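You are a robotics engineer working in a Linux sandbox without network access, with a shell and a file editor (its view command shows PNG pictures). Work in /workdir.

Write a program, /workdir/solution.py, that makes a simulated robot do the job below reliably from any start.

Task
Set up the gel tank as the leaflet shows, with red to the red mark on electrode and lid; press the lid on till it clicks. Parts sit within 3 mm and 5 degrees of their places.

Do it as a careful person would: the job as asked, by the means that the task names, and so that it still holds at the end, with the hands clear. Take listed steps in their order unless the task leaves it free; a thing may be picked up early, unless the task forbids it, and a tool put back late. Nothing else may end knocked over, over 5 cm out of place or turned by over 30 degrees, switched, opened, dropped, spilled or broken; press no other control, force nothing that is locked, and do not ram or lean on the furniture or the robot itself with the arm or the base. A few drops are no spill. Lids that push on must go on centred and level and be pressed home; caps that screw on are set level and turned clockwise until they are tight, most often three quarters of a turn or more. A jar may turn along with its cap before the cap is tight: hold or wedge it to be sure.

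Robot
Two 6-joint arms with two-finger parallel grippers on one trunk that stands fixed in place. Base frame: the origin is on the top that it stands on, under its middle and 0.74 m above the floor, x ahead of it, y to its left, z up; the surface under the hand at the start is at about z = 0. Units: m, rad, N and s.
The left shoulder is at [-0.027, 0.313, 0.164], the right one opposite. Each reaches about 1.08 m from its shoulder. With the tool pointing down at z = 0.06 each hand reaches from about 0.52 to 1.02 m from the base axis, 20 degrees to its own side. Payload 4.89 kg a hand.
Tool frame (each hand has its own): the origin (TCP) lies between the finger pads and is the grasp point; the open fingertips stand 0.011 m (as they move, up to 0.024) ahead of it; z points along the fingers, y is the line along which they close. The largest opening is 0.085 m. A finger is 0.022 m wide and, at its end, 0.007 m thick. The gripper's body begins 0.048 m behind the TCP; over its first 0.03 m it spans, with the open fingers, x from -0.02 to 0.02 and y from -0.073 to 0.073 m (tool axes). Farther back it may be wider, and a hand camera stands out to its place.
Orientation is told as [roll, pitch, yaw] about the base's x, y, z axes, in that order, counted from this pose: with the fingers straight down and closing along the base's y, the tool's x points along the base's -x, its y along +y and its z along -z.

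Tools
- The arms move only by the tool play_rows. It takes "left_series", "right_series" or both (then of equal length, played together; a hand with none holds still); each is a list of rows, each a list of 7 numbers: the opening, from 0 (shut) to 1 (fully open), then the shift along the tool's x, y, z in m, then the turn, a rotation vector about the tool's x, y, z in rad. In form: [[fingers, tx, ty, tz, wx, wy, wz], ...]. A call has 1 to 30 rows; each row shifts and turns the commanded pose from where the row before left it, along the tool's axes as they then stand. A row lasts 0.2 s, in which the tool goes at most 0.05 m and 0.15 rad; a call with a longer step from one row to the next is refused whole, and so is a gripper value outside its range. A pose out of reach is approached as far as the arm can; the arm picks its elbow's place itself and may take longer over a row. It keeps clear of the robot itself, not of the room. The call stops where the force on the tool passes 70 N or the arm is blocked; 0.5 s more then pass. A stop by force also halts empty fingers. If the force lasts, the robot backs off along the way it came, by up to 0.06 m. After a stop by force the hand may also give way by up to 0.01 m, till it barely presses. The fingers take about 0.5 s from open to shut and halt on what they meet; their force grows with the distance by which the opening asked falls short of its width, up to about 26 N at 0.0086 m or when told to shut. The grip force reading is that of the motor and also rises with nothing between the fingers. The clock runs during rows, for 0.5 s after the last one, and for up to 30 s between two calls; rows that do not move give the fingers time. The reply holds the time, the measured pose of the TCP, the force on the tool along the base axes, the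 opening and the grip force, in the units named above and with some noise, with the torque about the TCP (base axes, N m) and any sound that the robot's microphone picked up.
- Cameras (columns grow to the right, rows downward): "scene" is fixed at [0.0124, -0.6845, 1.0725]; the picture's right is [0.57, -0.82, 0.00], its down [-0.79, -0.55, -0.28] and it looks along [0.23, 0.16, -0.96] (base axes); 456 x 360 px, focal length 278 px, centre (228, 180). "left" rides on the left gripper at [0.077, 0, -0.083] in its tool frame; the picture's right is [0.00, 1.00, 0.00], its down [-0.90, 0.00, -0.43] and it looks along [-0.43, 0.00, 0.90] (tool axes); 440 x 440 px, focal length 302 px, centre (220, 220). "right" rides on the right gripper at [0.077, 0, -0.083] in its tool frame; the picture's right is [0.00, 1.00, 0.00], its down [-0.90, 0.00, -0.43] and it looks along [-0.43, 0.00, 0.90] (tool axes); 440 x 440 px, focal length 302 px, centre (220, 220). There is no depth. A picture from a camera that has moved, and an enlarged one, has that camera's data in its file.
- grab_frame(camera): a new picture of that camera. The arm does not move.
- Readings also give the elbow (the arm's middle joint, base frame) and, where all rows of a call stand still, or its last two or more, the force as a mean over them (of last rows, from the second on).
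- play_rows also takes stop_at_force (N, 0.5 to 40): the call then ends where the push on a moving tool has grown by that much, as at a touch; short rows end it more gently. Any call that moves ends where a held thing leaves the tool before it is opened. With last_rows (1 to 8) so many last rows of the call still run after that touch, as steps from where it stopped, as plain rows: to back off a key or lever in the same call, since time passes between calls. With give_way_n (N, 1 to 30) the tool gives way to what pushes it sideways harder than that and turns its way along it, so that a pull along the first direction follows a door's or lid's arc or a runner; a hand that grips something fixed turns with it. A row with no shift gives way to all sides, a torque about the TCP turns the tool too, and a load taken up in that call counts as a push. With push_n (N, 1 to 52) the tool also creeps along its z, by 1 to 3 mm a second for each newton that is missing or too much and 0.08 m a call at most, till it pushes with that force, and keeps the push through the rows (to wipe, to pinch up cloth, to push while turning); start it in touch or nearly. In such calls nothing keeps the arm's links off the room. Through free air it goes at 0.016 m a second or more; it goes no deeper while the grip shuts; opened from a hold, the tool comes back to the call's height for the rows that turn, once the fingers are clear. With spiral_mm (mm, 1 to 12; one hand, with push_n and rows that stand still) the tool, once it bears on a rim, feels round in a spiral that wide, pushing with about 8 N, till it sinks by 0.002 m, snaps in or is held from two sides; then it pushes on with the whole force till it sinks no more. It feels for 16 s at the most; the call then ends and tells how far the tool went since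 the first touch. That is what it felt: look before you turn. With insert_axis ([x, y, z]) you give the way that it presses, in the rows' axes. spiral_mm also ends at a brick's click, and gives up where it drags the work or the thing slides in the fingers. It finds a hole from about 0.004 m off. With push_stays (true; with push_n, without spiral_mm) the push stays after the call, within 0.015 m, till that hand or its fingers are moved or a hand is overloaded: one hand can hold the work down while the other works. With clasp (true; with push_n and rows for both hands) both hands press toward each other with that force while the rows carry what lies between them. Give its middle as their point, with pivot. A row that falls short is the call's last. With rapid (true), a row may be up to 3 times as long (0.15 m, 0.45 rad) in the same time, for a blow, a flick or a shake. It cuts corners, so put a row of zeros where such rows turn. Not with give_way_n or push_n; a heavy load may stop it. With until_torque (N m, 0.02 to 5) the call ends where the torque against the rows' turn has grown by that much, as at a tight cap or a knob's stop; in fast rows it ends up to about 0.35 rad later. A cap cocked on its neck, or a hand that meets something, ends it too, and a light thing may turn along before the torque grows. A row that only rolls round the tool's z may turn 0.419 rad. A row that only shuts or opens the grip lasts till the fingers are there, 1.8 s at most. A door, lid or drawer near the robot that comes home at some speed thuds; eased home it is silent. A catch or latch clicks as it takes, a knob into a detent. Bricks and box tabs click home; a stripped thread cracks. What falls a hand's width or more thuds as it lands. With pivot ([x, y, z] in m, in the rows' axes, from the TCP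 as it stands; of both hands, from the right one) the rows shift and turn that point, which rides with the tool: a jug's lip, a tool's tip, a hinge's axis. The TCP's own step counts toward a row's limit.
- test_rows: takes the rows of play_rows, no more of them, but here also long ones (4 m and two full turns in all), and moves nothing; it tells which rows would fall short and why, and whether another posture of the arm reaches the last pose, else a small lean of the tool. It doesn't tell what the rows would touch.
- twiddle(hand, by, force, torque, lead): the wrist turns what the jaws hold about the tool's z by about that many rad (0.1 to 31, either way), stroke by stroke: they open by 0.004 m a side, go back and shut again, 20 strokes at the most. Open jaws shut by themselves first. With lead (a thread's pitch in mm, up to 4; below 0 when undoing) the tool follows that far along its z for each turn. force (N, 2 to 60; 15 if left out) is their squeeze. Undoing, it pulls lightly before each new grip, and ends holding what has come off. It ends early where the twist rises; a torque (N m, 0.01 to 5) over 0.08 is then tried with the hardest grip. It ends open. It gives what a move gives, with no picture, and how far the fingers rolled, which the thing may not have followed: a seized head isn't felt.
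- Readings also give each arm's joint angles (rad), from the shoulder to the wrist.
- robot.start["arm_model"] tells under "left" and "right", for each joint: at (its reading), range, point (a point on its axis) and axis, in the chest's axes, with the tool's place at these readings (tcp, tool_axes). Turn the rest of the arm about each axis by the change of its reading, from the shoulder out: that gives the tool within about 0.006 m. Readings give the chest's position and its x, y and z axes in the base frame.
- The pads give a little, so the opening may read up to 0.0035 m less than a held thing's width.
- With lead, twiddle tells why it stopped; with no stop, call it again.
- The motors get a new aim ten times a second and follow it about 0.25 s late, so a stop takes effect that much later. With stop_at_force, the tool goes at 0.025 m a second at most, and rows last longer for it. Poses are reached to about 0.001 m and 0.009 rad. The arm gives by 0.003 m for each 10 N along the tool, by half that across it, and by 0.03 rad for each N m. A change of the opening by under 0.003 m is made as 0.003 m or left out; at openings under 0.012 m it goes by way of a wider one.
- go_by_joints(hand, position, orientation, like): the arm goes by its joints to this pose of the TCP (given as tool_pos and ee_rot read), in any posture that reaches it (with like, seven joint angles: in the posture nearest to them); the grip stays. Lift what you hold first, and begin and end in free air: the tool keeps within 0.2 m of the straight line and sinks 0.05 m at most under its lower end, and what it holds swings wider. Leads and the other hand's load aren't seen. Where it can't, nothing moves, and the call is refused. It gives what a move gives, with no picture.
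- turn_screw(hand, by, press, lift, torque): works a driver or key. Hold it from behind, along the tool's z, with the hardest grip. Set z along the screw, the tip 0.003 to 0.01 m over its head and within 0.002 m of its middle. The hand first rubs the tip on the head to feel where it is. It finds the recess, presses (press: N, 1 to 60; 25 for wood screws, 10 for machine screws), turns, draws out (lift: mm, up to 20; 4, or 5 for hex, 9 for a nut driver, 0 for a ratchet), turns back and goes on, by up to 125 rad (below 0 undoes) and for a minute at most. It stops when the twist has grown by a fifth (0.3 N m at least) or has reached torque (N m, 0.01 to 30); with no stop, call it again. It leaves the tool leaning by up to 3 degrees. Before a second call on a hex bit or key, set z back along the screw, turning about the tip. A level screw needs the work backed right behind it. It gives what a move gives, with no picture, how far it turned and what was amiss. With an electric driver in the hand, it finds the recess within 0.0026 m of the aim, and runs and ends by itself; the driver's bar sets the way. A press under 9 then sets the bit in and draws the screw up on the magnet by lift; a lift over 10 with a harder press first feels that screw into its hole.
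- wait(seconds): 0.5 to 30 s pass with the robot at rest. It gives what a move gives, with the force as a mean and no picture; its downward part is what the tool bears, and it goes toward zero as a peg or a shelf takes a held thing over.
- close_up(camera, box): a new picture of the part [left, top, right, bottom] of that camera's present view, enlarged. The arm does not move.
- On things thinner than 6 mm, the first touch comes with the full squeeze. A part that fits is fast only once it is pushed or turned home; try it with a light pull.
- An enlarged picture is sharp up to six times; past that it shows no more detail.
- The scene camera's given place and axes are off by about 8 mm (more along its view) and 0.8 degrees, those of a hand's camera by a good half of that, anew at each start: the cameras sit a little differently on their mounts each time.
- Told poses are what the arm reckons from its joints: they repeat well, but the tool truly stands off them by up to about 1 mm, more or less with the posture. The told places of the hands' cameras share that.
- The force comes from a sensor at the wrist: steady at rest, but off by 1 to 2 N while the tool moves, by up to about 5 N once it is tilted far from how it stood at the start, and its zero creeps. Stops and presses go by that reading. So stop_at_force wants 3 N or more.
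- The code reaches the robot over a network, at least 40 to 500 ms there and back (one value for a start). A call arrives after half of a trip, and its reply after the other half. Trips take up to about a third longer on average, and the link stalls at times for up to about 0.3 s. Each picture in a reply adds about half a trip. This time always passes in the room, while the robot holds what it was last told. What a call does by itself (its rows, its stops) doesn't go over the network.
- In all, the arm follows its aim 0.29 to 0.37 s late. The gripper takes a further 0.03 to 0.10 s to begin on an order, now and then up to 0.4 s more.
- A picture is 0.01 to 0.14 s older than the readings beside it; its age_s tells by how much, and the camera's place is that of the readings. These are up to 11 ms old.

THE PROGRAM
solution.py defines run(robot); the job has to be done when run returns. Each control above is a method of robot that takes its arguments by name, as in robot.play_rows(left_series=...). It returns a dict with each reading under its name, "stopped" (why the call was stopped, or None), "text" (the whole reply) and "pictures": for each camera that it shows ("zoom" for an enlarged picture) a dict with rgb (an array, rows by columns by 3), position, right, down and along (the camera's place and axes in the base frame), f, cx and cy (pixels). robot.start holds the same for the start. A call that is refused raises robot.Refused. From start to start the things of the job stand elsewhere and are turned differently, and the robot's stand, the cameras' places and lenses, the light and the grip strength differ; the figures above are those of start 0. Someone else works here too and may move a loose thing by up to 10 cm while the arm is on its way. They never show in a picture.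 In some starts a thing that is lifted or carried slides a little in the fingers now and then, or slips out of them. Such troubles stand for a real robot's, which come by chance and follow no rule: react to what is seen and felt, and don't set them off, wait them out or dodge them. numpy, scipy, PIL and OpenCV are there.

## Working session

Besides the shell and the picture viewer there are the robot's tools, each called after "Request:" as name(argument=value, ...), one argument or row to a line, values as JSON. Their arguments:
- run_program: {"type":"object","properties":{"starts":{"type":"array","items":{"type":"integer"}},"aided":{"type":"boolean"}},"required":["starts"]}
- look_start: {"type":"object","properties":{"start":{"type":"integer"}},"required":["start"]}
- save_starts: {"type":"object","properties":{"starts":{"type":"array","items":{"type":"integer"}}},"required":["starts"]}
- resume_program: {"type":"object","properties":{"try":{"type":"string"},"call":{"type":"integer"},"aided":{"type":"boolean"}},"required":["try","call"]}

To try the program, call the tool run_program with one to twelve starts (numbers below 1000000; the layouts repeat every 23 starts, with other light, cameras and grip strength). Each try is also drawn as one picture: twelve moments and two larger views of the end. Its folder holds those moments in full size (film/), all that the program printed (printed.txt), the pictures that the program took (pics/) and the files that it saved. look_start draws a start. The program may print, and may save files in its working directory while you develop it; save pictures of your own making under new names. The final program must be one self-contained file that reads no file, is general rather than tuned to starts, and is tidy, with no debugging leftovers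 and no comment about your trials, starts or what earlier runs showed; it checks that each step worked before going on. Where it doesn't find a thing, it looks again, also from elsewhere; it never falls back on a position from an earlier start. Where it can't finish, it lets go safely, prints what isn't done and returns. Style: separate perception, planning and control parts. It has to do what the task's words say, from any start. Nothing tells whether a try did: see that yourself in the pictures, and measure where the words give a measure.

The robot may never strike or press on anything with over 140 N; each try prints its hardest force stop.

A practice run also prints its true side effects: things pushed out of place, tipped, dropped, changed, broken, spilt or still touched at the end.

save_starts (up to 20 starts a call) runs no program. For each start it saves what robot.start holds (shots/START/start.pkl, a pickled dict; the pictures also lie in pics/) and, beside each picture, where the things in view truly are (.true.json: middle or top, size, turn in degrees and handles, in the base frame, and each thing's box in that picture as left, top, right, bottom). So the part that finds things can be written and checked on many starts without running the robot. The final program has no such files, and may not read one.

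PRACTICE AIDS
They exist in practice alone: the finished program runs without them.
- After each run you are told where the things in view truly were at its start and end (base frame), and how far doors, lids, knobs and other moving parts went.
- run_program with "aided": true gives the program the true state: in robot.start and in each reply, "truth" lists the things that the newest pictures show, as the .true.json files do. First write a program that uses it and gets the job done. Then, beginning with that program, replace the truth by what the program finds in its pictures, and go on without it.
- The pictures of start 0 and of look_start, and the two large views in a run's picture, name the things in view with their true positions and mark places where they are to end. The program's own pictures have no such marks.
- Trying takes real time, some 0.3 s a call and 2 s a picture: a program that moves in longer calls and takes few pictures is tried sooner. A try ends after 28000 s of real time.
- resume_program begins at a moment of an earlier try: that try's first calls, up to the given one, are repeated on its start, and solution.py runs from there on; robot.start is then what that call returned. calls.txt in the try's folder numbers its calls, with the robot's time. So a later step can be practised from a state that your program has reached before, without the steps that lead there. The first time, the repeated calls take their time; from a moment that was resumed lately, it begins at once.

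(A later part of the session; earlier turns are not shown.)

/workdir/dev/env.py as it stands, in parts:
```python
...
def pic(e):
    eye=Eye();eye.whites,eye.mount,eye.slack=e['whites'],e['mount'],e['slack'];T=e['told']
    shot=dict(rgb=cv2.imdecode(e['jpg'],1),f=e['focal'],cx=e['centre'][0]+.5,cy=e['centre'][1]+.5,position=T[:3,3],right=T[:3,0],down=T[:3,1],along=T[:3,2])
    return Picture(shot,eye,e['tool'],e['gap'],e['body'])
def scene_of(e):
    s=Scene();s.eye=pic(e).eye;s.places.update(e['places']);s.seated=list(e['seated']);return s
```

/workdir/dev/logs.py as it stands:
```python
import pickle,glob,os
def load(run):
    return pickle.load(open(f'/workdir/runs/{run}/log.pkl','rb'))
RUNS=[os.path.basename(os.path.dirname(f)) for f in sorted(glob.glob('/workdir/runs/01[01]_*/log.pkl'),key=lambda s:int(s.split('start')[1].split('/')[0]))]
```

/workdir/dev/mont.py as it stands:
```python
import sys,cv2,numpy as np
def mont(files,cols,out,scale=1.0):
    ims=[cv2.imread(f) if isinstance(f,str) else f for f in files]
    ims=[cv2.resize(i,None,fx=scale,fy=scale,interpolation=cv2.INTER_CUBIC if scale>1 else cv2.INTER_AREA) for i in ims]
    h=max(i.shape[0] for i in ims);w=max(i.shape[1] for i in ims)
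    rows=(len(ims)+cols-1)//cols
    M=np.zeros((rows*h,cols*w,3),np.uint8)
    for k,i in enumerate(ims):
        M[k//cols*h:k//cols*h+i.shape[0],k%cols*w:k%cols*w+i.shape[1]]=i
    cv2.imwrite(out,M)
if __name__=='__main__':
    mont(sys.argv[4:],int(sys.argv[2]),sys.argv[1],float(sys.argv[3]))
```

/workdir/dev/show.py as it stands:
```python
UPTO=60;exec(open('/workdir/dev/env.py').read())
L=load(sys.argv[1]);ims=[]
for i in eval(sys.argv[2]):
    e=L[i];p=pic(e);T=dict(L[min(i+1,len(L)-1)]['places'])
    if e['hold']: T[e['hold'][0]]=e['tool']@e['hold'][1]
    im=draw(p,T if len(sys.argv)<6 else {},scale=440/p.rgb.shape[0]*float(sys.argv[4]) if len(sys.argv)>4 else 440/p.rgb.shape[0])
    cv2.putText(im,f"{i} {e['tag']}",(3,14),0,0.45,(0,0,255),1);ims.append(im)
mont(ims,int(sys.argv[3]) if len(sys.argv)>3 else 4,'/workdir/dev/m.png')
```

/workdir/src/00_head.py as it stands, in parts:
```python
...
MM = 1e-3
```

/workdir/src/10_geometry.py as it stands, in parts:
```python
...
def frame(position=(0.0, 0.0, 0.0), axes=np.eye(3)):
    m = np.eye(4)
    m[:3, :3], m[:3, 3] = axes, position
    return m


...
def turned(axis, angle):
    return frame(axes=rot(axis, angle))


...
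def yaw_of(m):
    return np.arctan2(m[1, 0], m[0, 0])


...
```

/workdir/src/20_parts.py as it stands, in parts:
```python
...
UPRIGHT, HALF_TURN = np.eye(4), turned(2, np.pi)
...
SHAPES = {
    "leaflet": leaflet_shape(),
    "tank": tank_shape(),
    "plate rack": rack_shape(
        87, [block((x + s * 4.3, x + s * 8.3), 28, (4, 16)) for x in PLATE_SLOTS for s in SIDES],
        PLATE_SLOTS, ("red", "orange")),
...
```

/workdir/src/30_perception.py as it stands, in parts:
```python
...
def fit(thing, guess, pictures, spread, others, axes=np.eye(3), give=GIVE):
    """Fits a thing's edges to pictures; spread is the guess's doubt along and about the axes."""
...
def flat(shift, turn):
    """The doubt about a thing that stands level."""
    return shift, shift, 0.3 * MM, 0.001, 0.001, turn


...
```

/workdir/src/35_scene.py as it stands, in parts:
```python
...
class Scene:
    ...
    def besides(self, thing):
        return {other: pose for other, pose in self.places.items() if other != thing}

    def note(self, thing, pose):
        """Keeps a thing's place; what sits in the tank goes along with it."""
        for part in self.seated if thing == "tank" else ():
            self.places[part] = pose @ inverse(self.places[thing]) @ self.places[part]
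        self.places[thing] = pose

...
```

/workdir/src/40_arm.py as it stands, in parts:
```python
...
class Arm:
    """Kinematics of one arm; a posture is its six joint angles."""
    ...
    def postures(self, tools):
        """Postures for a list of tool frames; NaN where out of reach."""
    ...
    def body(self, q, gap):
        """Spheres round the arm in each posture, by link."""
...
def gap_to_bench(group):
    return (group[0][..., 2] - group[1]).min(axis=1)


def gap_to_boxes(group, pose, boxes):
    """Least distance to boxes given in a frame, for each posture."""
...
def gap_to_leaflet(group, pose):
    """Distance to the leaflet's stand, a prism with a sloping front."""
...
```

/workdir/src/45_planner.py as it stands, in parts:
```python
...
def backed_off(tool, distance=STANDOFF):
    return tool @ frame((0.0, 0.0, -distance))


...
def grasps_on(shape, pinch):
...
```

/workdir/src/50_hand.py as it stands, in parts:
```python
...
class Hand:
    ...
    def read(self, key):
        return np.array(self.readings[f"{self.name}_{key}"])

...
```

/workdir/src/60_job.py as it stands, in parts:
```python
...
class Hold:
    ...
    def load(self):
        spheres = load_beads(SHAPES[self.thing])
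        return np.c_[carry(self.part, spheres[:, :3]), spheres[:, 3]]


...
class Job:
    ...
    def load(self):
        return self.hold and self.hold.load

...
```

View /workdir/runs/015_start21/film.png

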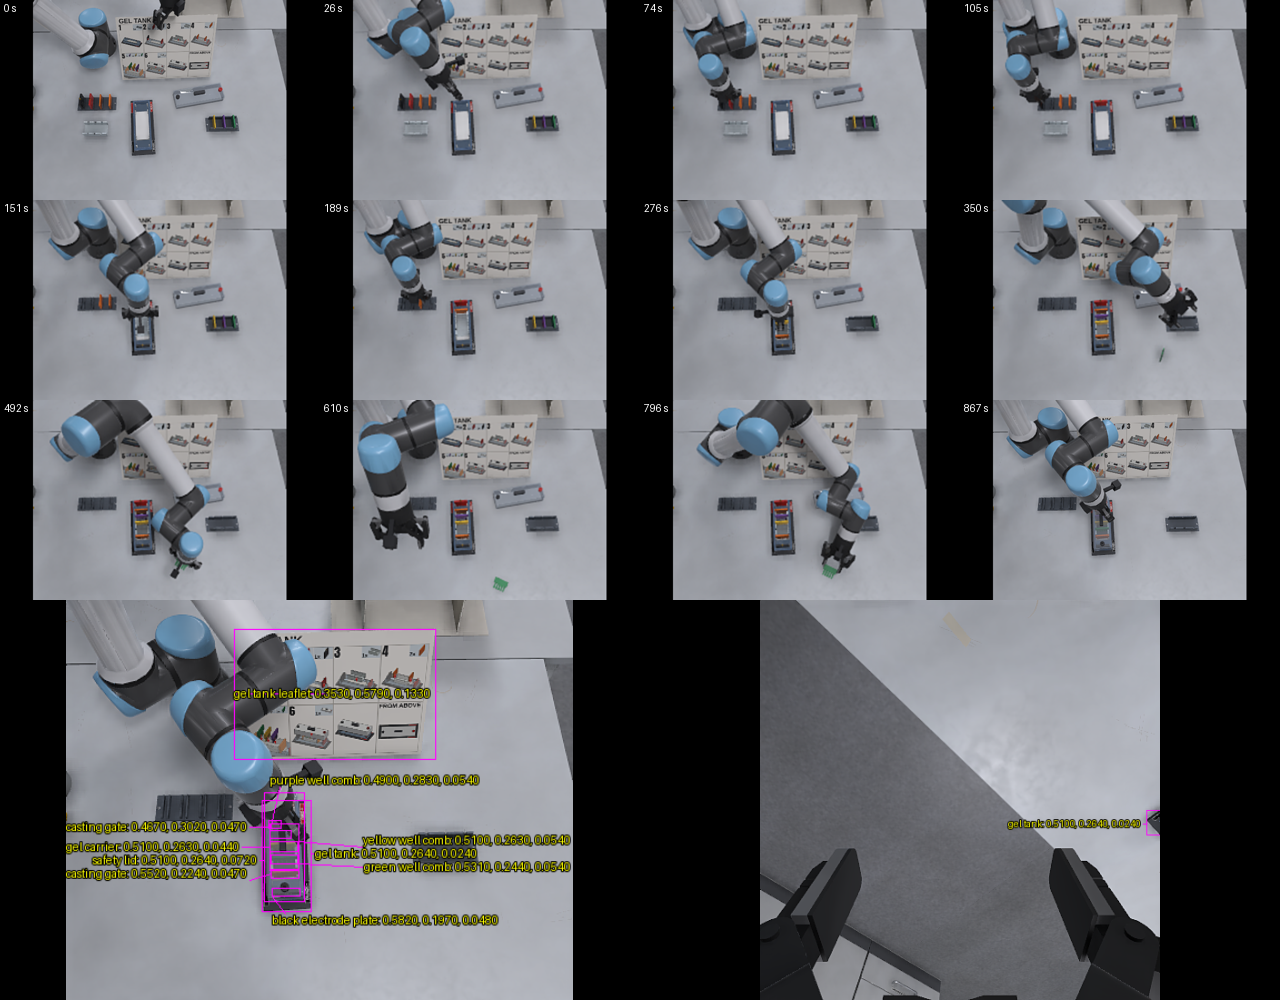

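```bash
cd /workdir; export OMP_NUM_THREADS=1 OPENBLAS_NUM_THREADS=1; cat > /tmp/x.py <<'E'
UPTO=60;exec(open('/workdir/dev/env.py').read())
L=load('015_start21');e=L[52];P=e['places'];sh=SHAPES['green comb'];G=grasps_on(sh,sh.pinches[1]).frames;G=np.concatenate([G,G@HALF_TURN])
T=backed_off(P['green comb']@G);d=np.linalg.norm(T[:,:3,3]*1e3-(726,320.6,52.4),axis=1)
st=pickle.load(open('/workdir/shots/21/start.pkl','rb'));arm=Arm('left',st)
print({k:(v[:3,3]*1e3).round() for k,v in P.items()},np.degrees(yaw_of(P['leaflet'])))
for i in np.argsort(d)[:2]:
    t=T[i].copy();t[:3,3]=np.array([728.4,318.5,63.7])*MM;q=arm.postures(t);B=arm.body(q,.07);print(d[i],q,t[:3,2],t[:3,0])
    for k,b in B.items(): print(k,'bench',gap_to_bench(b)*1e3,'leaflet',gap_to_leaflet(b,P['leaflet'])*1e3,{n:round(1e3*gap_to_boxes(b,p,[SHAPES[n].bounds])[0]) for n,p in P.items() if n in('tank','lid','comb rack','plate rack','red electrode')})
    print(B['fore'][0][0][[0,-1]],B['wrist'][0][0][[0,4,-1]])
E
python3 /tmp/x.py
```

```text
{'leaflet': array([423., 512.,   0.]), 'tank': array([511., 262.,   0.]), 'plate rack': array([284., 197.,  -0.]), 'comb rack': array([758., 514.,   0.]), 'lid': array([595., 540.,  -0.]), 'red electrode': array([438., 328.,  13.]), 'black electrode': array([584., 195.,  13.]), 'carrier': array([512., 262.,  27.]), 'first gate': array([468., 300.,  26.]), 'second gate': array([553., 223.,  25.]), 'purple comb': array([490., 281.,  32.]), 'yellow comb': array([510., 262.,  31.]), 'green comb': array([781., 346.,  45.])} 46.175774602877645
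0.04010959077091602 [[ 0.09  0.7   2.    3.54  1.98 -2.8 ]] [ 0.72  0.33 -0.61] [0.55 0.25 0.79]
foot bench [-74.] leaflet [29.41] {'tank': 265, 'plate rack': 163, 'comb rack': 551, 'lid': 366, 'red electrode': 295}
upper bench [137.57] leaflet [128.45] {'tank': 277, 'plate rack': 193, 'comb rack': 528, 'lid': 400, 'red electrode': 281}
fore bench [118.88] leaflet [162.65] {'tank': 72, 'plate rack': 190, 'comb rack': 217, 'lid': 89, 'red electrode': 48}
wrist bench [79.16] leaflet [147.43] {'tank': 31, 'plate rack': 109, 'comb rack': 187, 'lid': 55, 'red electrode': 27}
hand bench [47.19] leaflet [287.08] {'tank': 60, 'plate rack': 228, 'comb rack': 81, 'lid': 117, 'red electrode': 147}
[[0.35 0.39 0.45]
 [0.49 0.37 0.16]] [[0.5  0.39 0.14]
 [0.49 0.25 0.14]
 [0.53 0.24 0.19]]
0.04010959077091602 [[0.09 0.7  2.   3.54 1.98 0.34]] [ 0.72  0.33 -0.61] [-0.55 -0.25 -0.79]
foot bench [-74.] leaflet [29.41] {'tank': 265, 'plate rack': 163, 'comb rack': 551, 'lid': 366, 'red electrode': 295}
upper bench [137.57] leaflet [128.45] {'tank': 277, 'plate rack': 193, 'comb rack': 528, 'lid': 400, 'red electrode': 281}
fore bench [118.88] leaflet [162.65] {'tank': 72, 'plate rack': 190, 'comb rack': 217, 'lid': 89, 'red electrode': 48}
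wrist bench [79.16] leaflet [147.43] {'tank': 31, 'plate rack': 109, 'comb rack': 187, 'lid': 55, 'red electrode': 27}
hand bench [33.1] leaflet [284.87] {'tank': -4, 'plate rack': 222, 'comb rack': 81, 'lid': 117, 'red electrode': 144}
[[0.35 0.39 0.45]
 [0.49 0.37 0.16]] [[0.5  0.39 0.14]
 [0.49 0.25 0.14]
 [0.53 0.24 0.19]]
```

```bash
cd /workdir; for s in 14 17 22; do echo == $s; grep -B9 -A9 "fingers missed" runs/015_start$s/trace.txt | cut -c1-230; done; echo == 19;  grep -B7 -A2 "did not get down" runs/015_start19/trace.txt | cut -c1-330; echo == 13; sed -n '/FORCED DROP/,/ 421.4/p' runs/015_start13/trace.txt | cut -c1-330
```

```text
== 14
 357.4  > plan purple comb #208
 364.4   pic 55 roam
 366.4   pic 56 roam
 366.4   = direct False pinch 1 merit 0.038 drop 0.0 tilt 0/0 tip [ 0.5  0.  33.2]
 366.4  > take purple comb #212
 376.2   pic 57 take
 376.2   accept purple comb 0.98/62 moved 0.1mm 0.1deg err [-1.4 -1.6 -1. ] yaw 130.8/-95.0 tilt 89.7/90
 382.6   > feel_for_bench #218
 382.6      #219 play_rows STOP stopped in row 5 (left hand): the force on the tool changed by as much as was asked; the commanded pose now li  F [ 0.  -0.5  1.2] gap 0.0605
 391.0   !! Setback the fingers missed the purple comb
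 391.0  > put_back #224
 391.0  > search_for purple comb #224
 393.6   pic 58 look
 396.2   pic 59 look
 396.2   > hunt purple comb #228
 396.2    accept purple comb 0.82/121 moved 70.2mm 178.7deg err [ 1.2  0.6 -2.5] yaw -160.9/-95.0 tilt 89.5/90
 396.2    = True
 399.4   pic 60 look
 401.6   pic 61 look
== 17
 629.4  > plan yellow comb #287
 637.5   pic 76 roam
 640.5   pic 77 roam
 640.5   = direct False pinch 1 merit 0.034 drop 0.0 tilt 0/0 tip [ 1.   0.  28.2]
 640.5  > take yellow comb #291
 650.9   pic 78 take
 650.9   accept yellow comb 0.85/77 moved 0.2mm 0.1deg err [-1.  -1.2 -1.6] yaw -75.0/78.0 tilt 90.1/90
 659.5   > feel_for_bench #297
 659.5      #298 play_rows STOP stopped in row 6 (left hand): the force on the tool changed by as much as was asked; the commanded pose now li  F [ 0.3 -0.7  1.3] gap 0.0595
 670.5   !! Setback the fingers missed the yellow comb
 670.5  > put_back #303
 670.5  > search_for yellow comb #303
 673.8   pic 79 look
 677.2   pic 80 look
 677.2   > hunt yellow comb #307
 677.2    accept yellow comb 0.79/150 moved 65.0mm 11.0deg err [-0.9 -0.8  2. ] yaw -111.4/78.0 tilt 101.0/90
 677.2    = True
 681.8   pic 81 look
 685.1   pic 82 look
== 22
 327.6  sits yellow comb [ 0.2  0.2 -0.2]
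 327.6  accept green comb 0.79/127 moved 1.0mm 0.8deg err [ 0.8 -0.3 -0.4] yaw -90.7/-91.0 tilt 0.6/0
 327.6  sits green comb [-0.   0.9 -0.5]
 327.6 > install lid #206
 327.6  > plan lid #206
 327.6   = direct True pinch 0 merit 0.050 drop 0.0 tilt 8/7 tip [-0.8  0.  49.2]
 327.6  > take lid #206
 333.8   pic 53 take
 333.8   accept lid 0.86/148 moved 0.5mm 0.1deg err [ 0.6 -1.   0. ] yaw -128.9/-129.0 tilt 0.0/0
 345.1   !! Setback the fingers missed the lid
 345.1  > put_back #216
 345.1  > search_for lid #216
 347.1   pic 54 look
 350.9   pic 55 look
 350.9   accept lid 0.88/336 moved 54.6mm 2.0deg err [ 0.9 -0.1  0.3] yaw -130.9/-131.0 tilt 0.0/0
 350.9   > check_closely lid #220
 352.9    pic 56 look
 352.9    accept lid 0.82/194 moved 0.6mm 0.1deg err [0.5 0.2 0. ] yaw -130.9/-131.0 tilt 0.0/0
 352.9    = True
== 19
 325.6  NOT SEATED purple comb [ -55.7 -196.   -51.3]
 325.6  > plan purple comb #172
 325.6   = direct True pinch 1 merit -0.005 drop 0.008 tilt 53/38 tip [-7.3  0.  34.6]
 325.6  > take purple comb #172
 337.1   pic 45 take
 337.1   accept purple comb 0.86/77 moved 0.8mm 0.1deg err [ 0.5 -0.7 -0.4] yaw 87.7/71.0 tilt 90.3/90
 338.4     #177 play_rows STOP stopped in row 3 (left hand): the force on the tool changed by as much as was asked; the commanded pose now li  F [1.4 2.4 3.8] gap 0.0701
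 341.5   !! Setback the hand did not get down to the purple comb
 341.5  > put_back #178
 341.5  > search_for purple comb #178
== 13
 346.2   FORCED DROP yellow comb 0 of 9 [ 230.3 -760.7  139.7]
 349.7   !! Setback the yellow comb slipped out of the fingers
 349.7  > put_back #183
 349.7  > search_for yellow comb #183
 352.0   pic 47 look
 355.2   pic 48 look
 355.2   > hunt yellow comb #187
 355.2    accept yellow comb 0.74/162 moved 24.4mm 179.8deg err [-0.3  2.3 -0.1] yaw -90.9/-90.0 tilt 51.8/52
 355.2    = True
 359.0   pic 49 look
 361.6   pic 50 look
 364.6   pic 51 look
 364.6   accept yellow comb 0.76/251 moved 0.6mm 0.3deg err [-0.3  1.8  0.1] yaw -91.2/-90.0 tilt 51.6/52
 364.6  NOT SEATED yellow comb [-199.8   54.2  -20.3]
 364.6  > plan yellow comb #193
 364.6   = direct True pinch 0 merit 0.054 drop 0.0 tilt 55/23 tip [ 0.  -8.8 25.1]
 364.6  > take yellow comb #193
 369.7   pic 52 take
 369.7   accept yellow comb 0.99/44 moved 0.6mm 0.9deg err [-0.6  1.9  0.1] yaw -90.4/-90.0 tilt 51.6/52
 371.3     #197 play_rows STOP stopped in row 6 (right hand): the force on the tool changed by as much as was asked; the commanded pose now l  F [1.2 0.3 0.8] gap 0.0192
 375.2   !! Setback the hand did not get down to the yellow comb
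 375.2  > put_back #198
 375.2  > search_for yellow comb #198
 378.2   pic 53 look
 381.2   pic 54 look
 381.2   > hunt yellow comb #202
 381.2    accept yellow comb 0.71/162 moved 1.1mm 179.4deg err [-0.6  2.  -0.2] yaw 88.7/-90.0 tilt 49.8/52
 381.2    = True
 385.9   pic 55 look
 389.6   pic 56 look
 392.6   pic 57 look
 392.6   accept yellow comb 0.78/223 moved 0.9mm 0.9deg err [-0.5  1.9  0.4] yaw 88.8/-90.0 tilt 50.7/52
 392.6  NOT SEATED yellow comb [-199.6   54.4  -20.1]
 392.6  > plan yellow comb #208
 392.6   = direct True pinch 0 merit 0.054 drop 0.0 tilt 55/23 tip [ 0.   8.8 25.1]
 392.6  > take yellow comb #208
 400.0   pic 58 take
 400.0   accept yellow comb 0.90/61 moved 0.5mm 1.1deg err [-0.   1.4  0.2] yaw 89.9/-90.0 tilt 50.7/52
 401.6     #212 play_rows STOP stopped in row 7 (right hand): the force on the tool changed by as much as was asked; the commanded pose now l  F [1.2 0.  0.5] gap 0.0189
 405.6   !! Setback the hand did not get down to the yellow comb
 405.6  > put_back #213
 405.6  > search_for yellow comb #213
 408.8   pic 59 look
 411.8   pic 60 look
 411.8   > hunt yellow comb #217
 411.8    accept yellow comb 0.74/164 moved 1.1mm 1.6deg err [ 0.2  1.5 -0.4] yaw 90.4/-90.0 tilt 50.1/52
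 411.8    = True
 415.8   pic 61 look
 418.3   pic 62 look
 421.4   pic 63 look
```

```bash
cd /workdir; export OMP_NUM_THREADS=1 OPENBLAS_NUM_THREADS=1; sed -n '/FORCED DROP/,/ 470/p' runs/015_start6/trace.txt | grep -v " pic " | cut -c1-200 | sed 's/play_rows STOP stopped//; s/the force on the tool changed.*F/F/' | head -90; grep -B3 -A3 "NO TRAVEL" runs/015_start13/trace.txt | cut -c1-300;  grep -B8 "NO TRAVEL" runs/015_start13/trace.txt | cut -c1-300
```

```text
 280.7   FORCED DROP yellow comb 1 of 20 [ 240.4 -732.4  147.1]
 283.6   !! Setback the yellow comb slipped out of the fingers
 283.6  > put_back #164
 283.6  > search_for yellow comb #164
 288.2   > hunt yellow comb #168
 288.2    accept yellow comb 0.64/164 moved 24.7mm 52.3deg err [1.2 1.6 0. ] yaw 89.5/-90.0 tilt 52.3/50
 288.2    = True
 296.4   accept yellow comb 0.71/229 moved 1.2mm 0.4deg err [0.5 1.3 1.1] yaw 89.4/-90.0 tilt 51.9/50
 296.4  NOT SEATED yellow comb [-124.  -226.6  -20.1]
 296.4  > plan yellow comb #174
 296.4   = direct True pinch 0 merit 0.054 drop 0.0 tilt 56/22 tip [ 0.   8.8 25.1]
 296.4  > take yellow comb #174
 301.0   accept yellow comb 0.87/44 moved 0.5mm 0.9deg err [0.5 0.9 1.1] yaw 90.3/-90.0 tilt 51.9/50
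 302.1     #178  in row 6 (right hand): F [1.9 1.5 1.8] gap 0.0191
 305.7   !! Setback the hand did not get down to the yellow comb
 305.7  > put_back #179
 305.7  > search_for yellow comb #179
 311.3   > hunt yellow comb #183
 311.3    accept yellow comb 0.60/158 moved 10.0mm 17.1deg err [1.  2.8 3.9] yaw 90.0/-90.0 tilt 69.0/50
 311.3    = True
 319.7   accept yellow comb 0.68/230 moved 3.6mm 8.4deg err [0.5 3.1 3.3] yaw 89.6/-90.0 tilt 60.7/50
 319.7  NOT SEATED yellow comb [-123.5 -224.8  -17.8]
 319.7  > plan yellow comb #189
 319.7   = direct True pinch 1 merit 0.024 drop 0.0 tilt 8/53 tip [-6.5  0.  40.9]
 319.7  > take yellow comb #189
 324.0   accept yellow comb 0.61/71 moved 1.2mm 0.1deg err [0.8 2.  3.3] yaw 89.5/-90.0 tilt 60.7/50
 333.3  > insert #197
 337.4   in hand yellow comb 0.67/84 shift [-0.1  0.8 -0.3] [ 0.1 -0.1 -0. ] err [1.8 1.3 0.3] yaw 17.7/-162.0 tilt 0.3/9
 338.9   accept tank 0.64/44 moved 0.4mm 0.1deg err [1.8 1.2 0.1] yaw 17.7/18.0 tilt 0.0/0
 338.9   > lower #201
 340.7      #204  in row 18 (right hand): F [ 1.7  1.  -0.5] gap 0.0561
 345.0    = height 1.3
 349.0  accept yellow comb 0.90/42 moved 0.9mm 0.2deg err [0.8 1.1 1. ] yaw 17.7/-162.0 tilt 0.2/0
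 349.0  sits yellow comb [-0.1 -0.1  0.9]
 349.0 > install green comb #208
 349.0  > plan green comb #208
 349.0   = direct True pinch 0 merit 0.059 drop 0.0 tilt 30/30 tip [ 0.  -3.3 27.5]
 349.0  > take green comb #208
 355.4   accept green comb 0.83/44 moved 0.8mm 0.5deg err [0.5 0.4 0. ] yaw 90.4/-90.0 tilt 0.0/0
 364.7  > insert #216
 369.5   in hand green comb 0.92/29 shift [ -0.8  -1.1 -16.3] [-5.  -0.  -0.1] err [-0.5  2.   2.4] yaw -162.5/17.0 tilt 4.8/3
 371.0   accept tank 0.92/121 moved 0.6mm 0.0deg err [1.5 0.7 0.1] yaw 17.8/18.0 tilt 0.0/0
 371.0   > lower #220
 372.9      #223  in row 10 (right hand): F [0.6 0.8 0.8] gap 0.0053
 375.5    = height 21.4
 377.9   in hand green comb 0.81/32 shift [ 0.  -0.   0.4] [0.1 0.  0. ] err [-0.7  3.   2.8] yaw -162.4/18.0 tilt 0.2/8
 379.4   accept tank 0.75/155 moved 0.3mm 0.0deg err [1.4 0.4 0.1] yaw 17.8/18.0 tilt 0.0/0
 379.4   > lower #228
 381.3      #231  in row 13 (right hand): F [0.9 0.4 0.1] gap 0.0053
 384.6    = height 21.5
 387.2   in hand green comb 0.83/32 shift [-0.   0.1 -0.3] [ 0. -0.  0.] err [-1.1  3.5  2.5] yaw -162.4/18.0 tilt 0.2/10
 388.8   accept tank 0.75/153 moved 0.2mm 0.0deg err [1.5 0.5 0.2] yaw 17.8/18.0 tilt 0.1/0
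 388.8   > lower #236
 390.7      #239  in row 13 (right hand): F [ 1.2  0.3 -0.2] gap 0.0048
 393.9    = height 20.2
 396.6   in hand green comb 0.84/28 shift [0.4 0.3 1. ] [-0.1  0.   0. ] err [-1.6  4.6  3.1] yaw -161.9/18.0 tilt 0.4/12
 398.1   accept tank 0.77/152 moved 0.2mm 0.1deg err [1.5 0.4 0.2] yaw 17.7/18.0 tilt 0.1/0
 398.1   > lower #244
 399.9      #247  in row 14 (right hand): F [1.  0.6 1. ] gap 0.0048
 403.3    = height 21.0
 405.9   in hand green comb 0.92/26 shift [ 0.4  0.1 -0.5] [-0.  0.  0.] err [-1.2  5.   2.8] yaw -162.4/18.0 tilt 0.1/14
 407.4   accept tank 0.76/153 moved 0.3mm 0.0deg err [1.3 0.6 0.2] yaw 17.7/18.0 tilt 0.1/0
 407.4   > lower #252
 409.3      #255  in row 14 (right hand): F [0.5 1.  0. ] gap 0.0048
 412.7    = height 19.4
 415.4   in hand green comb 0.78/27 shift [-0.5  0.2 -0.1] [-0.1 -0.  -0. ] err [-1.6  5.8  1.9] yaw -162.4/18.0 tilt 0.0/17
 416.9   accept tank 0.75/153 moved 0.5mm 0.1deg err [1.8 0.4 0.3] yaw 17.8/18.0 tilt 0.1/0
 416.9   > lower #260
 418.8      #263  in row 14 (right hand): F [0.4 1.1 0.3] gap 0.0048
 422.1    = height 19.6
 423.7   !! Setback the green comb does not go into its seat
 423.7  > put_back #264
 428.6     #266  in row 11 (right hand): F [ 0.4 -1.   0.1] gap 0.0048
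 435.7  > search_for green comb #269
 440.7   > hunt green comb #273
 440.7    accept green comb 0.88/129 moved 10.6mm 26.9deg err [-0.1  0.2 -1.3] yaw 90.2/-90.0 tilt 26.5/26
 440.7    = True
 448.8   accept green comb 0.81/205 moved 1.4mm 1.8deg err [-0.1  0.9 -0.6] yaw 89.9/-90.0 tilt 25.4/26
 448.8  NOT SEATED green comb [-119.6 -309.3  -15.3]
 448.8  > plan green comb #279
 448.8   = direct True pinch 0 merit 0.064 drop 0.0 tilt 5/30 tip [ 0.  -3.3 27.5]
 448.8  > take green comb #279
 452.8   accept green comb 0.91/44 moved 0.5mm 0.1deg err [ 0.2  1.3 -0.5] yaw 89.9/-90.0 tilt 25.4/26
 462.2  > insert #287
 466.4   in hand green comb 0.94/30 shift [-0.9  0.1  1. ] [-0.  -0.1 -0. ] err [0.4 0.3 0.3] yaw -162.4/18.0 tilt 0.3/0
 467.8   accept tank 0.92/121 moved 0.2mm 0.1deg err [1.6 0.5 0.3] yaw 17.7/18.0 tilt 0.1/0
 467.8   > lower #291
 469.7      #294  in row 19 (right hand): F [1.2 0.2 0.6] gap 0.0048
 474.0    = height 0.2
 478.0  accept green comb 0.98/44 moved 0.6mm 0.5deg err [ 0.6  0.9 -0.1] yaw -162.1/18.0 tilt 0.4/0
left_ft_force: [0.7, 0.2, 0.2]
left_moment: [-0.03, 0.1, 0.0]
lef  F [ 0.3  0.3 -0.1] gap 0.0749
 159.2   NO TRAVEL to [ 148.3 -253.2   95.3] from [ 149.9 -252.6  105.6]
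 159.2   !! Setback the way to the carrier is not free
 159.2  > put_back #74
 159.2  > search_for carrier #74
left_moment: [-0.01, 0.14, -0.01]
  F [ 0.3 -0.1  0.2] gap 0.0749
 156.7     #73 play_rows  clock: 157.8
left_tool_pos: [0.2251, 0.1646, 0.4639]
left_ee_rot: [0.0, -0.001, 0.0]
left_ft_force: [0.7, 0.2, 0.2]
left_moment: [-0.03, 0.1, 0.0]
lef  F [ 0.3  0.3 -0.1] gap 0.0749
 159.2   NO TRAVEL to [ 148.3 -253.2   95.3] from [ 149.9 -252.6  105.6]
```

```bash
cd /workdir; export OMP_NUM_THREADS=1 OPENBLAS_NUM_THREADS=1; for d in runs/014_* runs/015_*; do echo -n "$(basename $d): "; grep -E "(accept|REJECT) tank" $d/trace.txt | sed -E 's/.*tank (0\.[0-9]+\/[0-9]+).*/\1/' | tr '\n' ' ' | cut -c1-200; echo; done; python3 dev/show.py 015_start11 "[i for i,e in enumerate(L) if e['tag'].startswith('hover') and e['rgb' if 0 else 'focal']<400][-5:]+[len(L)-8]" 3 1.0
```

```text
014_start0: 0.70/412 0.95/89 0.94/90 0.89/111 0.88/63 0.74/133 0.81/46 0.92/62 0.95/58 0.93/57 0.77/28 0.83/265 0.86/152 

014_start1: 0.70/316 0.85/112 0.90/112 0.86/55 0.80/91 0.78/70 

014_start10: 0.69/408 0.84/112 0.90/113 0.84/61 0.73/90 0.81/84 0.73/78 0.84/61 0.84/61 0.87/66 0.89/67 0.80/64 0.80/276 0.85/133 

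014_start11: 0.74/378 

014_start12: 0.60/525 0.89/117 0.89/117 0.87/61 0.80/90 0.90/80 0.93/61 

014_start2: 0.86/337 0.89/174 0.94/113 0.89/58 0.72/136 0.88/78 0.84/63 0.90/59 0.82/71 0.75/426 0.96/52 

014_start4: 0.87/341 0.86/114 0.89/114 0.69/101 0.82/91 0.81/74 0.87/57 0.90/66 0.86/66 0.89/59 0.76/275 0.89/149 

014_start5: 0.86/212 0.89/111 0.91/112 0.85/95 0.79/91 0.62/47 0.84/61 0.89/68 0.82/139 0.74/163 0.87/147 

014_start6: 0.54/393 0.54/393 0.50/502 0.50/502 0.48/520 0.48/520 0.46/547 0.40/671 0.40/671 0.40/671 0.40/851 0.40/877 

014_start7: 0.67/404 0.89/117 0.95/80 0.86/58 0.82/90 0.81/47 0.88/58 0.81/28 0.96/26 0.77/264 0.83/149 

014_start8: 0.84/460 0.91/115 0.86/116 0.89/58 0.80/88 0.84/78 0.91/59 0.94/64 0.85/64 0.82/265 0.82/172 

014_start9: 0.71/493 0.86/113 0.89/112 0.77/88 0.82/87 0.82/80 0.87/55 0.86/68 0.90/66 0.84/253 0.79/146 

015_start11: 0.85/625 0.95/84 0.87/115 0.83/58 0.81/85 0.89/74 0.91/58 0.51/98 0.53/369 0.49/457 0.47/548 0.53/679 0.53/786 0.52/850 0.52/955 0.52/955 0.52/1042 

015_start13: 0.85/833 0.96/166 0.86/114 0.89/93 0.81/140 0.73/82 0.88/130 

015_start14: 0.89/935 0.84/111 0.88/112 0.82/50 0.74/86 0.83/81 0.84/79 

015_start15: 0.65/577 0.94/101 0.85/124 0.77/83 0.82/86 0.76/72 0.87/67 0.86/68 0.84/67 0.84/67 0.84/67 0.86/63 0.83/266 0.64/171 

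015_start16: 0.86/583 0.85/110 0.90/113 0.83/56 0.80/89 0.81/77 0.87/58 0.90/66 0.49/49 0.83/281 0.86/104 0.56/52 0.81/266 0.79/148 

015_start17: 0.83/739 0.89/117 0.92/117 0.85/58 0.82/82 0.89/78 0.79/64 

015_start18: 0.76/397 0.89/117 0.89/117 0.90/65 0.83/87 0.91/78 0.90/60 0.90/65 0.84/70 0.82/305 0.87/67 

015_start19: 0.76/667 0.88/113 0.89/110 0.77/50 0.82/85 0.87/76 

015_start20: 0.84/789 0.89/117 0.94/112 0.89/57 0.78/93 0.90/79 0.90/57 

015_start21: 0.81/709 0.84/111 0.90/113 0.93/54 0.82/88 0.78/72 0.83/57 0.79/65 0.78/65 0.88/65 0.77/100 0.90/250 0.82/148 

015_start22: 0.79/940 0.87/115 0.91/114 0.85/61 0.69/53 0.93/46 0.90/57 0.90/65 0.93/56 0.91/265 0.87/145 

015_start6: 0.56/619 0.87/113 0.91/89 0.90/89 0.63/56 0.80/81 0.96/90 0.85/44 0.64/44 0.92/121 0.75/155 0.75/153 0.77/152 0.76/153 0.75/153 0.92/121 0.82/284 0.81/139 
```

View /workdir/dev/m.png

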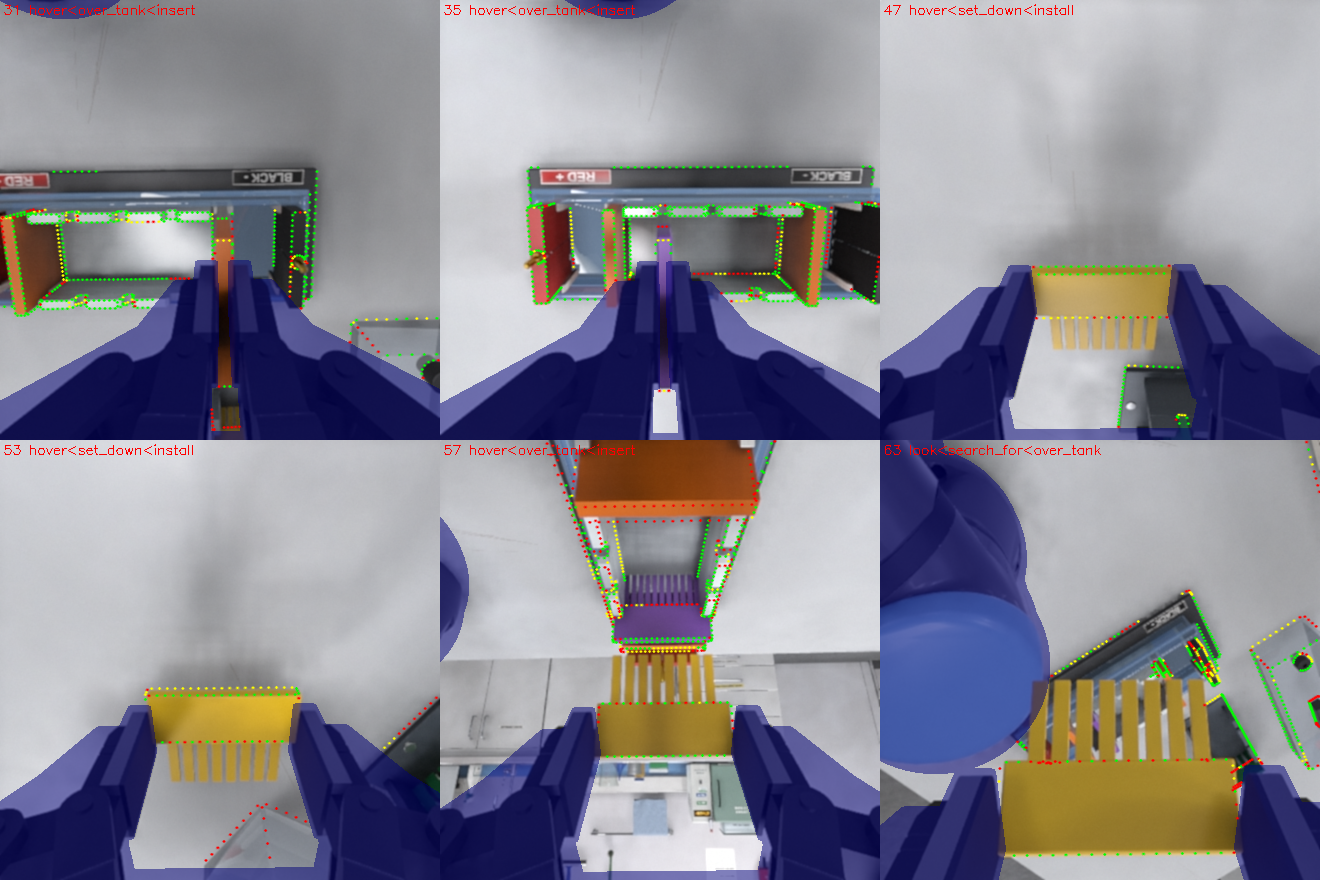

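```bash
cd /workdir; export OMP_NUM_THREADS=1 OPENBLAS_NUM_THREADS=1; cat > /tmp/x.py <<'E'
UPTO=60;exec(open('/workdir/dev/env.py').read())
rs=np.random.default_rng(0);out=[]
for run in eval(sys.argv[1]):
    L=load(run)
    for i,e in enumerate(L):
        if e['tag'].startswith('hover<over') and e['focal']<400:
            p=pic(e)
            for k in range(6):
                s=scene_of(e);a=rs.uniform(0,6.3);d=rs.uniform(.03,.1)
                s.note('tank',frame((d*np.cos(a),d*np.sin(a),0))@s.places['tank']@turned(2,rs.normal(0,.05)))
                f=fit('tank',s.places['tank'],[p],flat(.003,.015),{**s.besides('tank'),e['hold'][0]:p.tool@e['hold'][1]});out.append((f.support,f.count))
o=np.array(out);print(len(o),np.percentile(o[:,0],[50,90,95,99,100]),o[np.argsort(-o[:,0])[:8]].tolist())
E
python3 /tmp/x.py "['014_start0','014_start2','014_start4','015_start11','015_start16']" & python3 /tmp/x.py "['014_start5','014_start7','014_start8','015_start21','015_start6']"; wait
```

```text
282 [0.08 0.36 0.44 0.63 0.78] [[0.7764909286100022, 15.0], [0.7751396136066481, 121.0], [0.6260751167366175, 67.0], [0.6259790204169823, 114.0], [0.6089312205861426, 30.0], [0.5434349183025166, 61.0], [0.5259266335299533, 43.0], [0.5124250572112538, 53.0]]
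324 [0.1  0.32 0.41 0.57 0.59] [[0.5924672154884835, 148.0], [0.5813488293903867, 51.0], [0.5792918165609979, 33.0], [0.5680844138781334, 74.0], [0.5610920275655714, 47.0], [0.540854971438556, 126.0], [0.5172216498402726, 68.0], [0.5081187320325704, 47.0]]
```

```bash
cd /workdir; sed -n '/ 7[4-9][0-9]\.[0-9] /,/install lid/p' runs/015_start21/trace.txt | grep -v " pic " | cut -c1-200 | sed 's/play_rows STOP stopped//; s/the force on the tool changed.*F/F/' | head -40
```

```text
 743.3   = direct False pinch 1 merit 0.038 drop 0.0 tilt 0/0 tip [-0.5  0.  33.2]
 743.3  > take green comb #421
 754.9   accept green comb 0.99/62 moved 0.3mm 0.0deg err [ 0.4 -2.1 -1.2] yaw -62.2/-62.0 tilt 89.8/90
 761.0   > feel_for_bench #427
 761.0      #428  in row 6 (left hand): F [-0.8 -0.1  1.9] gap 0.0595
 767.3  > set_down #431
 768.6   in hand green comb 0.89/80 shift [ 0.5 -0.   0.6] [ 0.1 -0.4 -0.1] err [ 0.6 -2.2 -1. ] yaw 90.6/118.0 tilt 90.2/90
 770.2   > lower #435
 772.0      #438  in row 12 (left hand): F [0.  0.3 1.4] gap 0.056
 775.2    = height -0.9
 779.5  accept green comb 0.97/62 moved 2.0mm 0.3deg err [ 1.  -2.  -0.1] yaw 141.8/-73.0 tilt 90.2/90
 779.5  NOT SEATED green comb [-178.5 -183.1  -51.4]
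 779.5  > plan green comb #442
 779.5   = direct True pinch 1 merit -0.004 drop 0.008 tilt 45/45 tip [ 6.3  0.  34.2]
 779.5  > take green comb #442
 785.7   accept green comb 0.80/71 moved 0.2mm 0.1deg err [ 0.8 -2.  -0.2] yaw 141.6/-73.0 tilt 90.2/90
 791.8   > feel_for_bench #448
 791.8      #449  in row 5 (left hand): F [0.  1.3 1.1] gap 0.06
 798.0  > insert #452
 803.0   in hand green comb 0.68/82 shift [ 0.7 -0.9  0.6] [-0.1 -0.2  0. ] err [ 0.1 -1.6  0.1] yaw -42.4/-42.0 tilt 0.5/0
 804.5   accept tank 0.77/100 moved 0.5mm 0.4deg err [ 0.8 -1.8 -0.1] yaw 137.3/138.0 tilt 0.0/0
 804.5   > lower #456
 806.4      #459  in row 18 (left hand): F [-1.6  0.2  1.4] gap 0.056
 810.6    = height 2.9
 814.5  accept green comb 0.76/47 moved 0.7mm 0.2deg err [-0.  -1.  -0.7] yaw -42.7/-43.0 tilt 0.2/0
 814.5  sits green comb [ 0.1  0.4 -0.6]
 814.5 > inspect #463
 819.3  accept tank 0.90/250 moved 0.4mm 0.3deg err [ 0.7 -2.2 -0.2] yaw 137.6/138.0 tilt 0.1/0
 819.3  accept red electrode 0.83/171 moved 1.2mm 0.6deg err [ 0.5 -1.2 -1.2] yaw 138.1/138.0 tilt 0.4/0
 819.3  sits red electrode [ 0.5  0.5 -0.4]
 819.3  accept black electrode 0.81/144 moved 1.8mm 0.8deg err [ 1.6 -1.9 -0.1] yaw 137.5/138.0 tilt 1.2/0
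 819.3  sits black electrode [-0.8  0.1  0.5]
 819.3  accept carrier 0.77/330 moved 0.8mm 0.7deg err [ 0.8 -1.6  0.2] yaw 137.4/137.0 tilt 0.3/0
 819.3  sits carrier [-0.4  0.1  0.4]
 819.3  accept first gate 0.85/131 moved 0.8mm 1.1deg err [ 0.5 -1.3 -0.5] yaw -42.7/-42.0 tilt 0.9/0
 819.3  sits first gate [ 0.8  0.3 -0.2]
 819.3  accept second gate 0.91/129 moved 2.0mm 1.3deg err [ 0.6 -0.9  0.3] yaw 137.5/138.0 tilt 1.5/0
 819.3  sits second gate [0.2 0.3 0.5]
 819.3  accept purple comb 0.74/151 moved 1.1mm 0.5deg err [ 0.1 -1.8 -0.7] yaw -42.8/-43.0 tilt 0.4/0
 819.3  sits purple comb [ 0.3 -0.5 -0.4]
```

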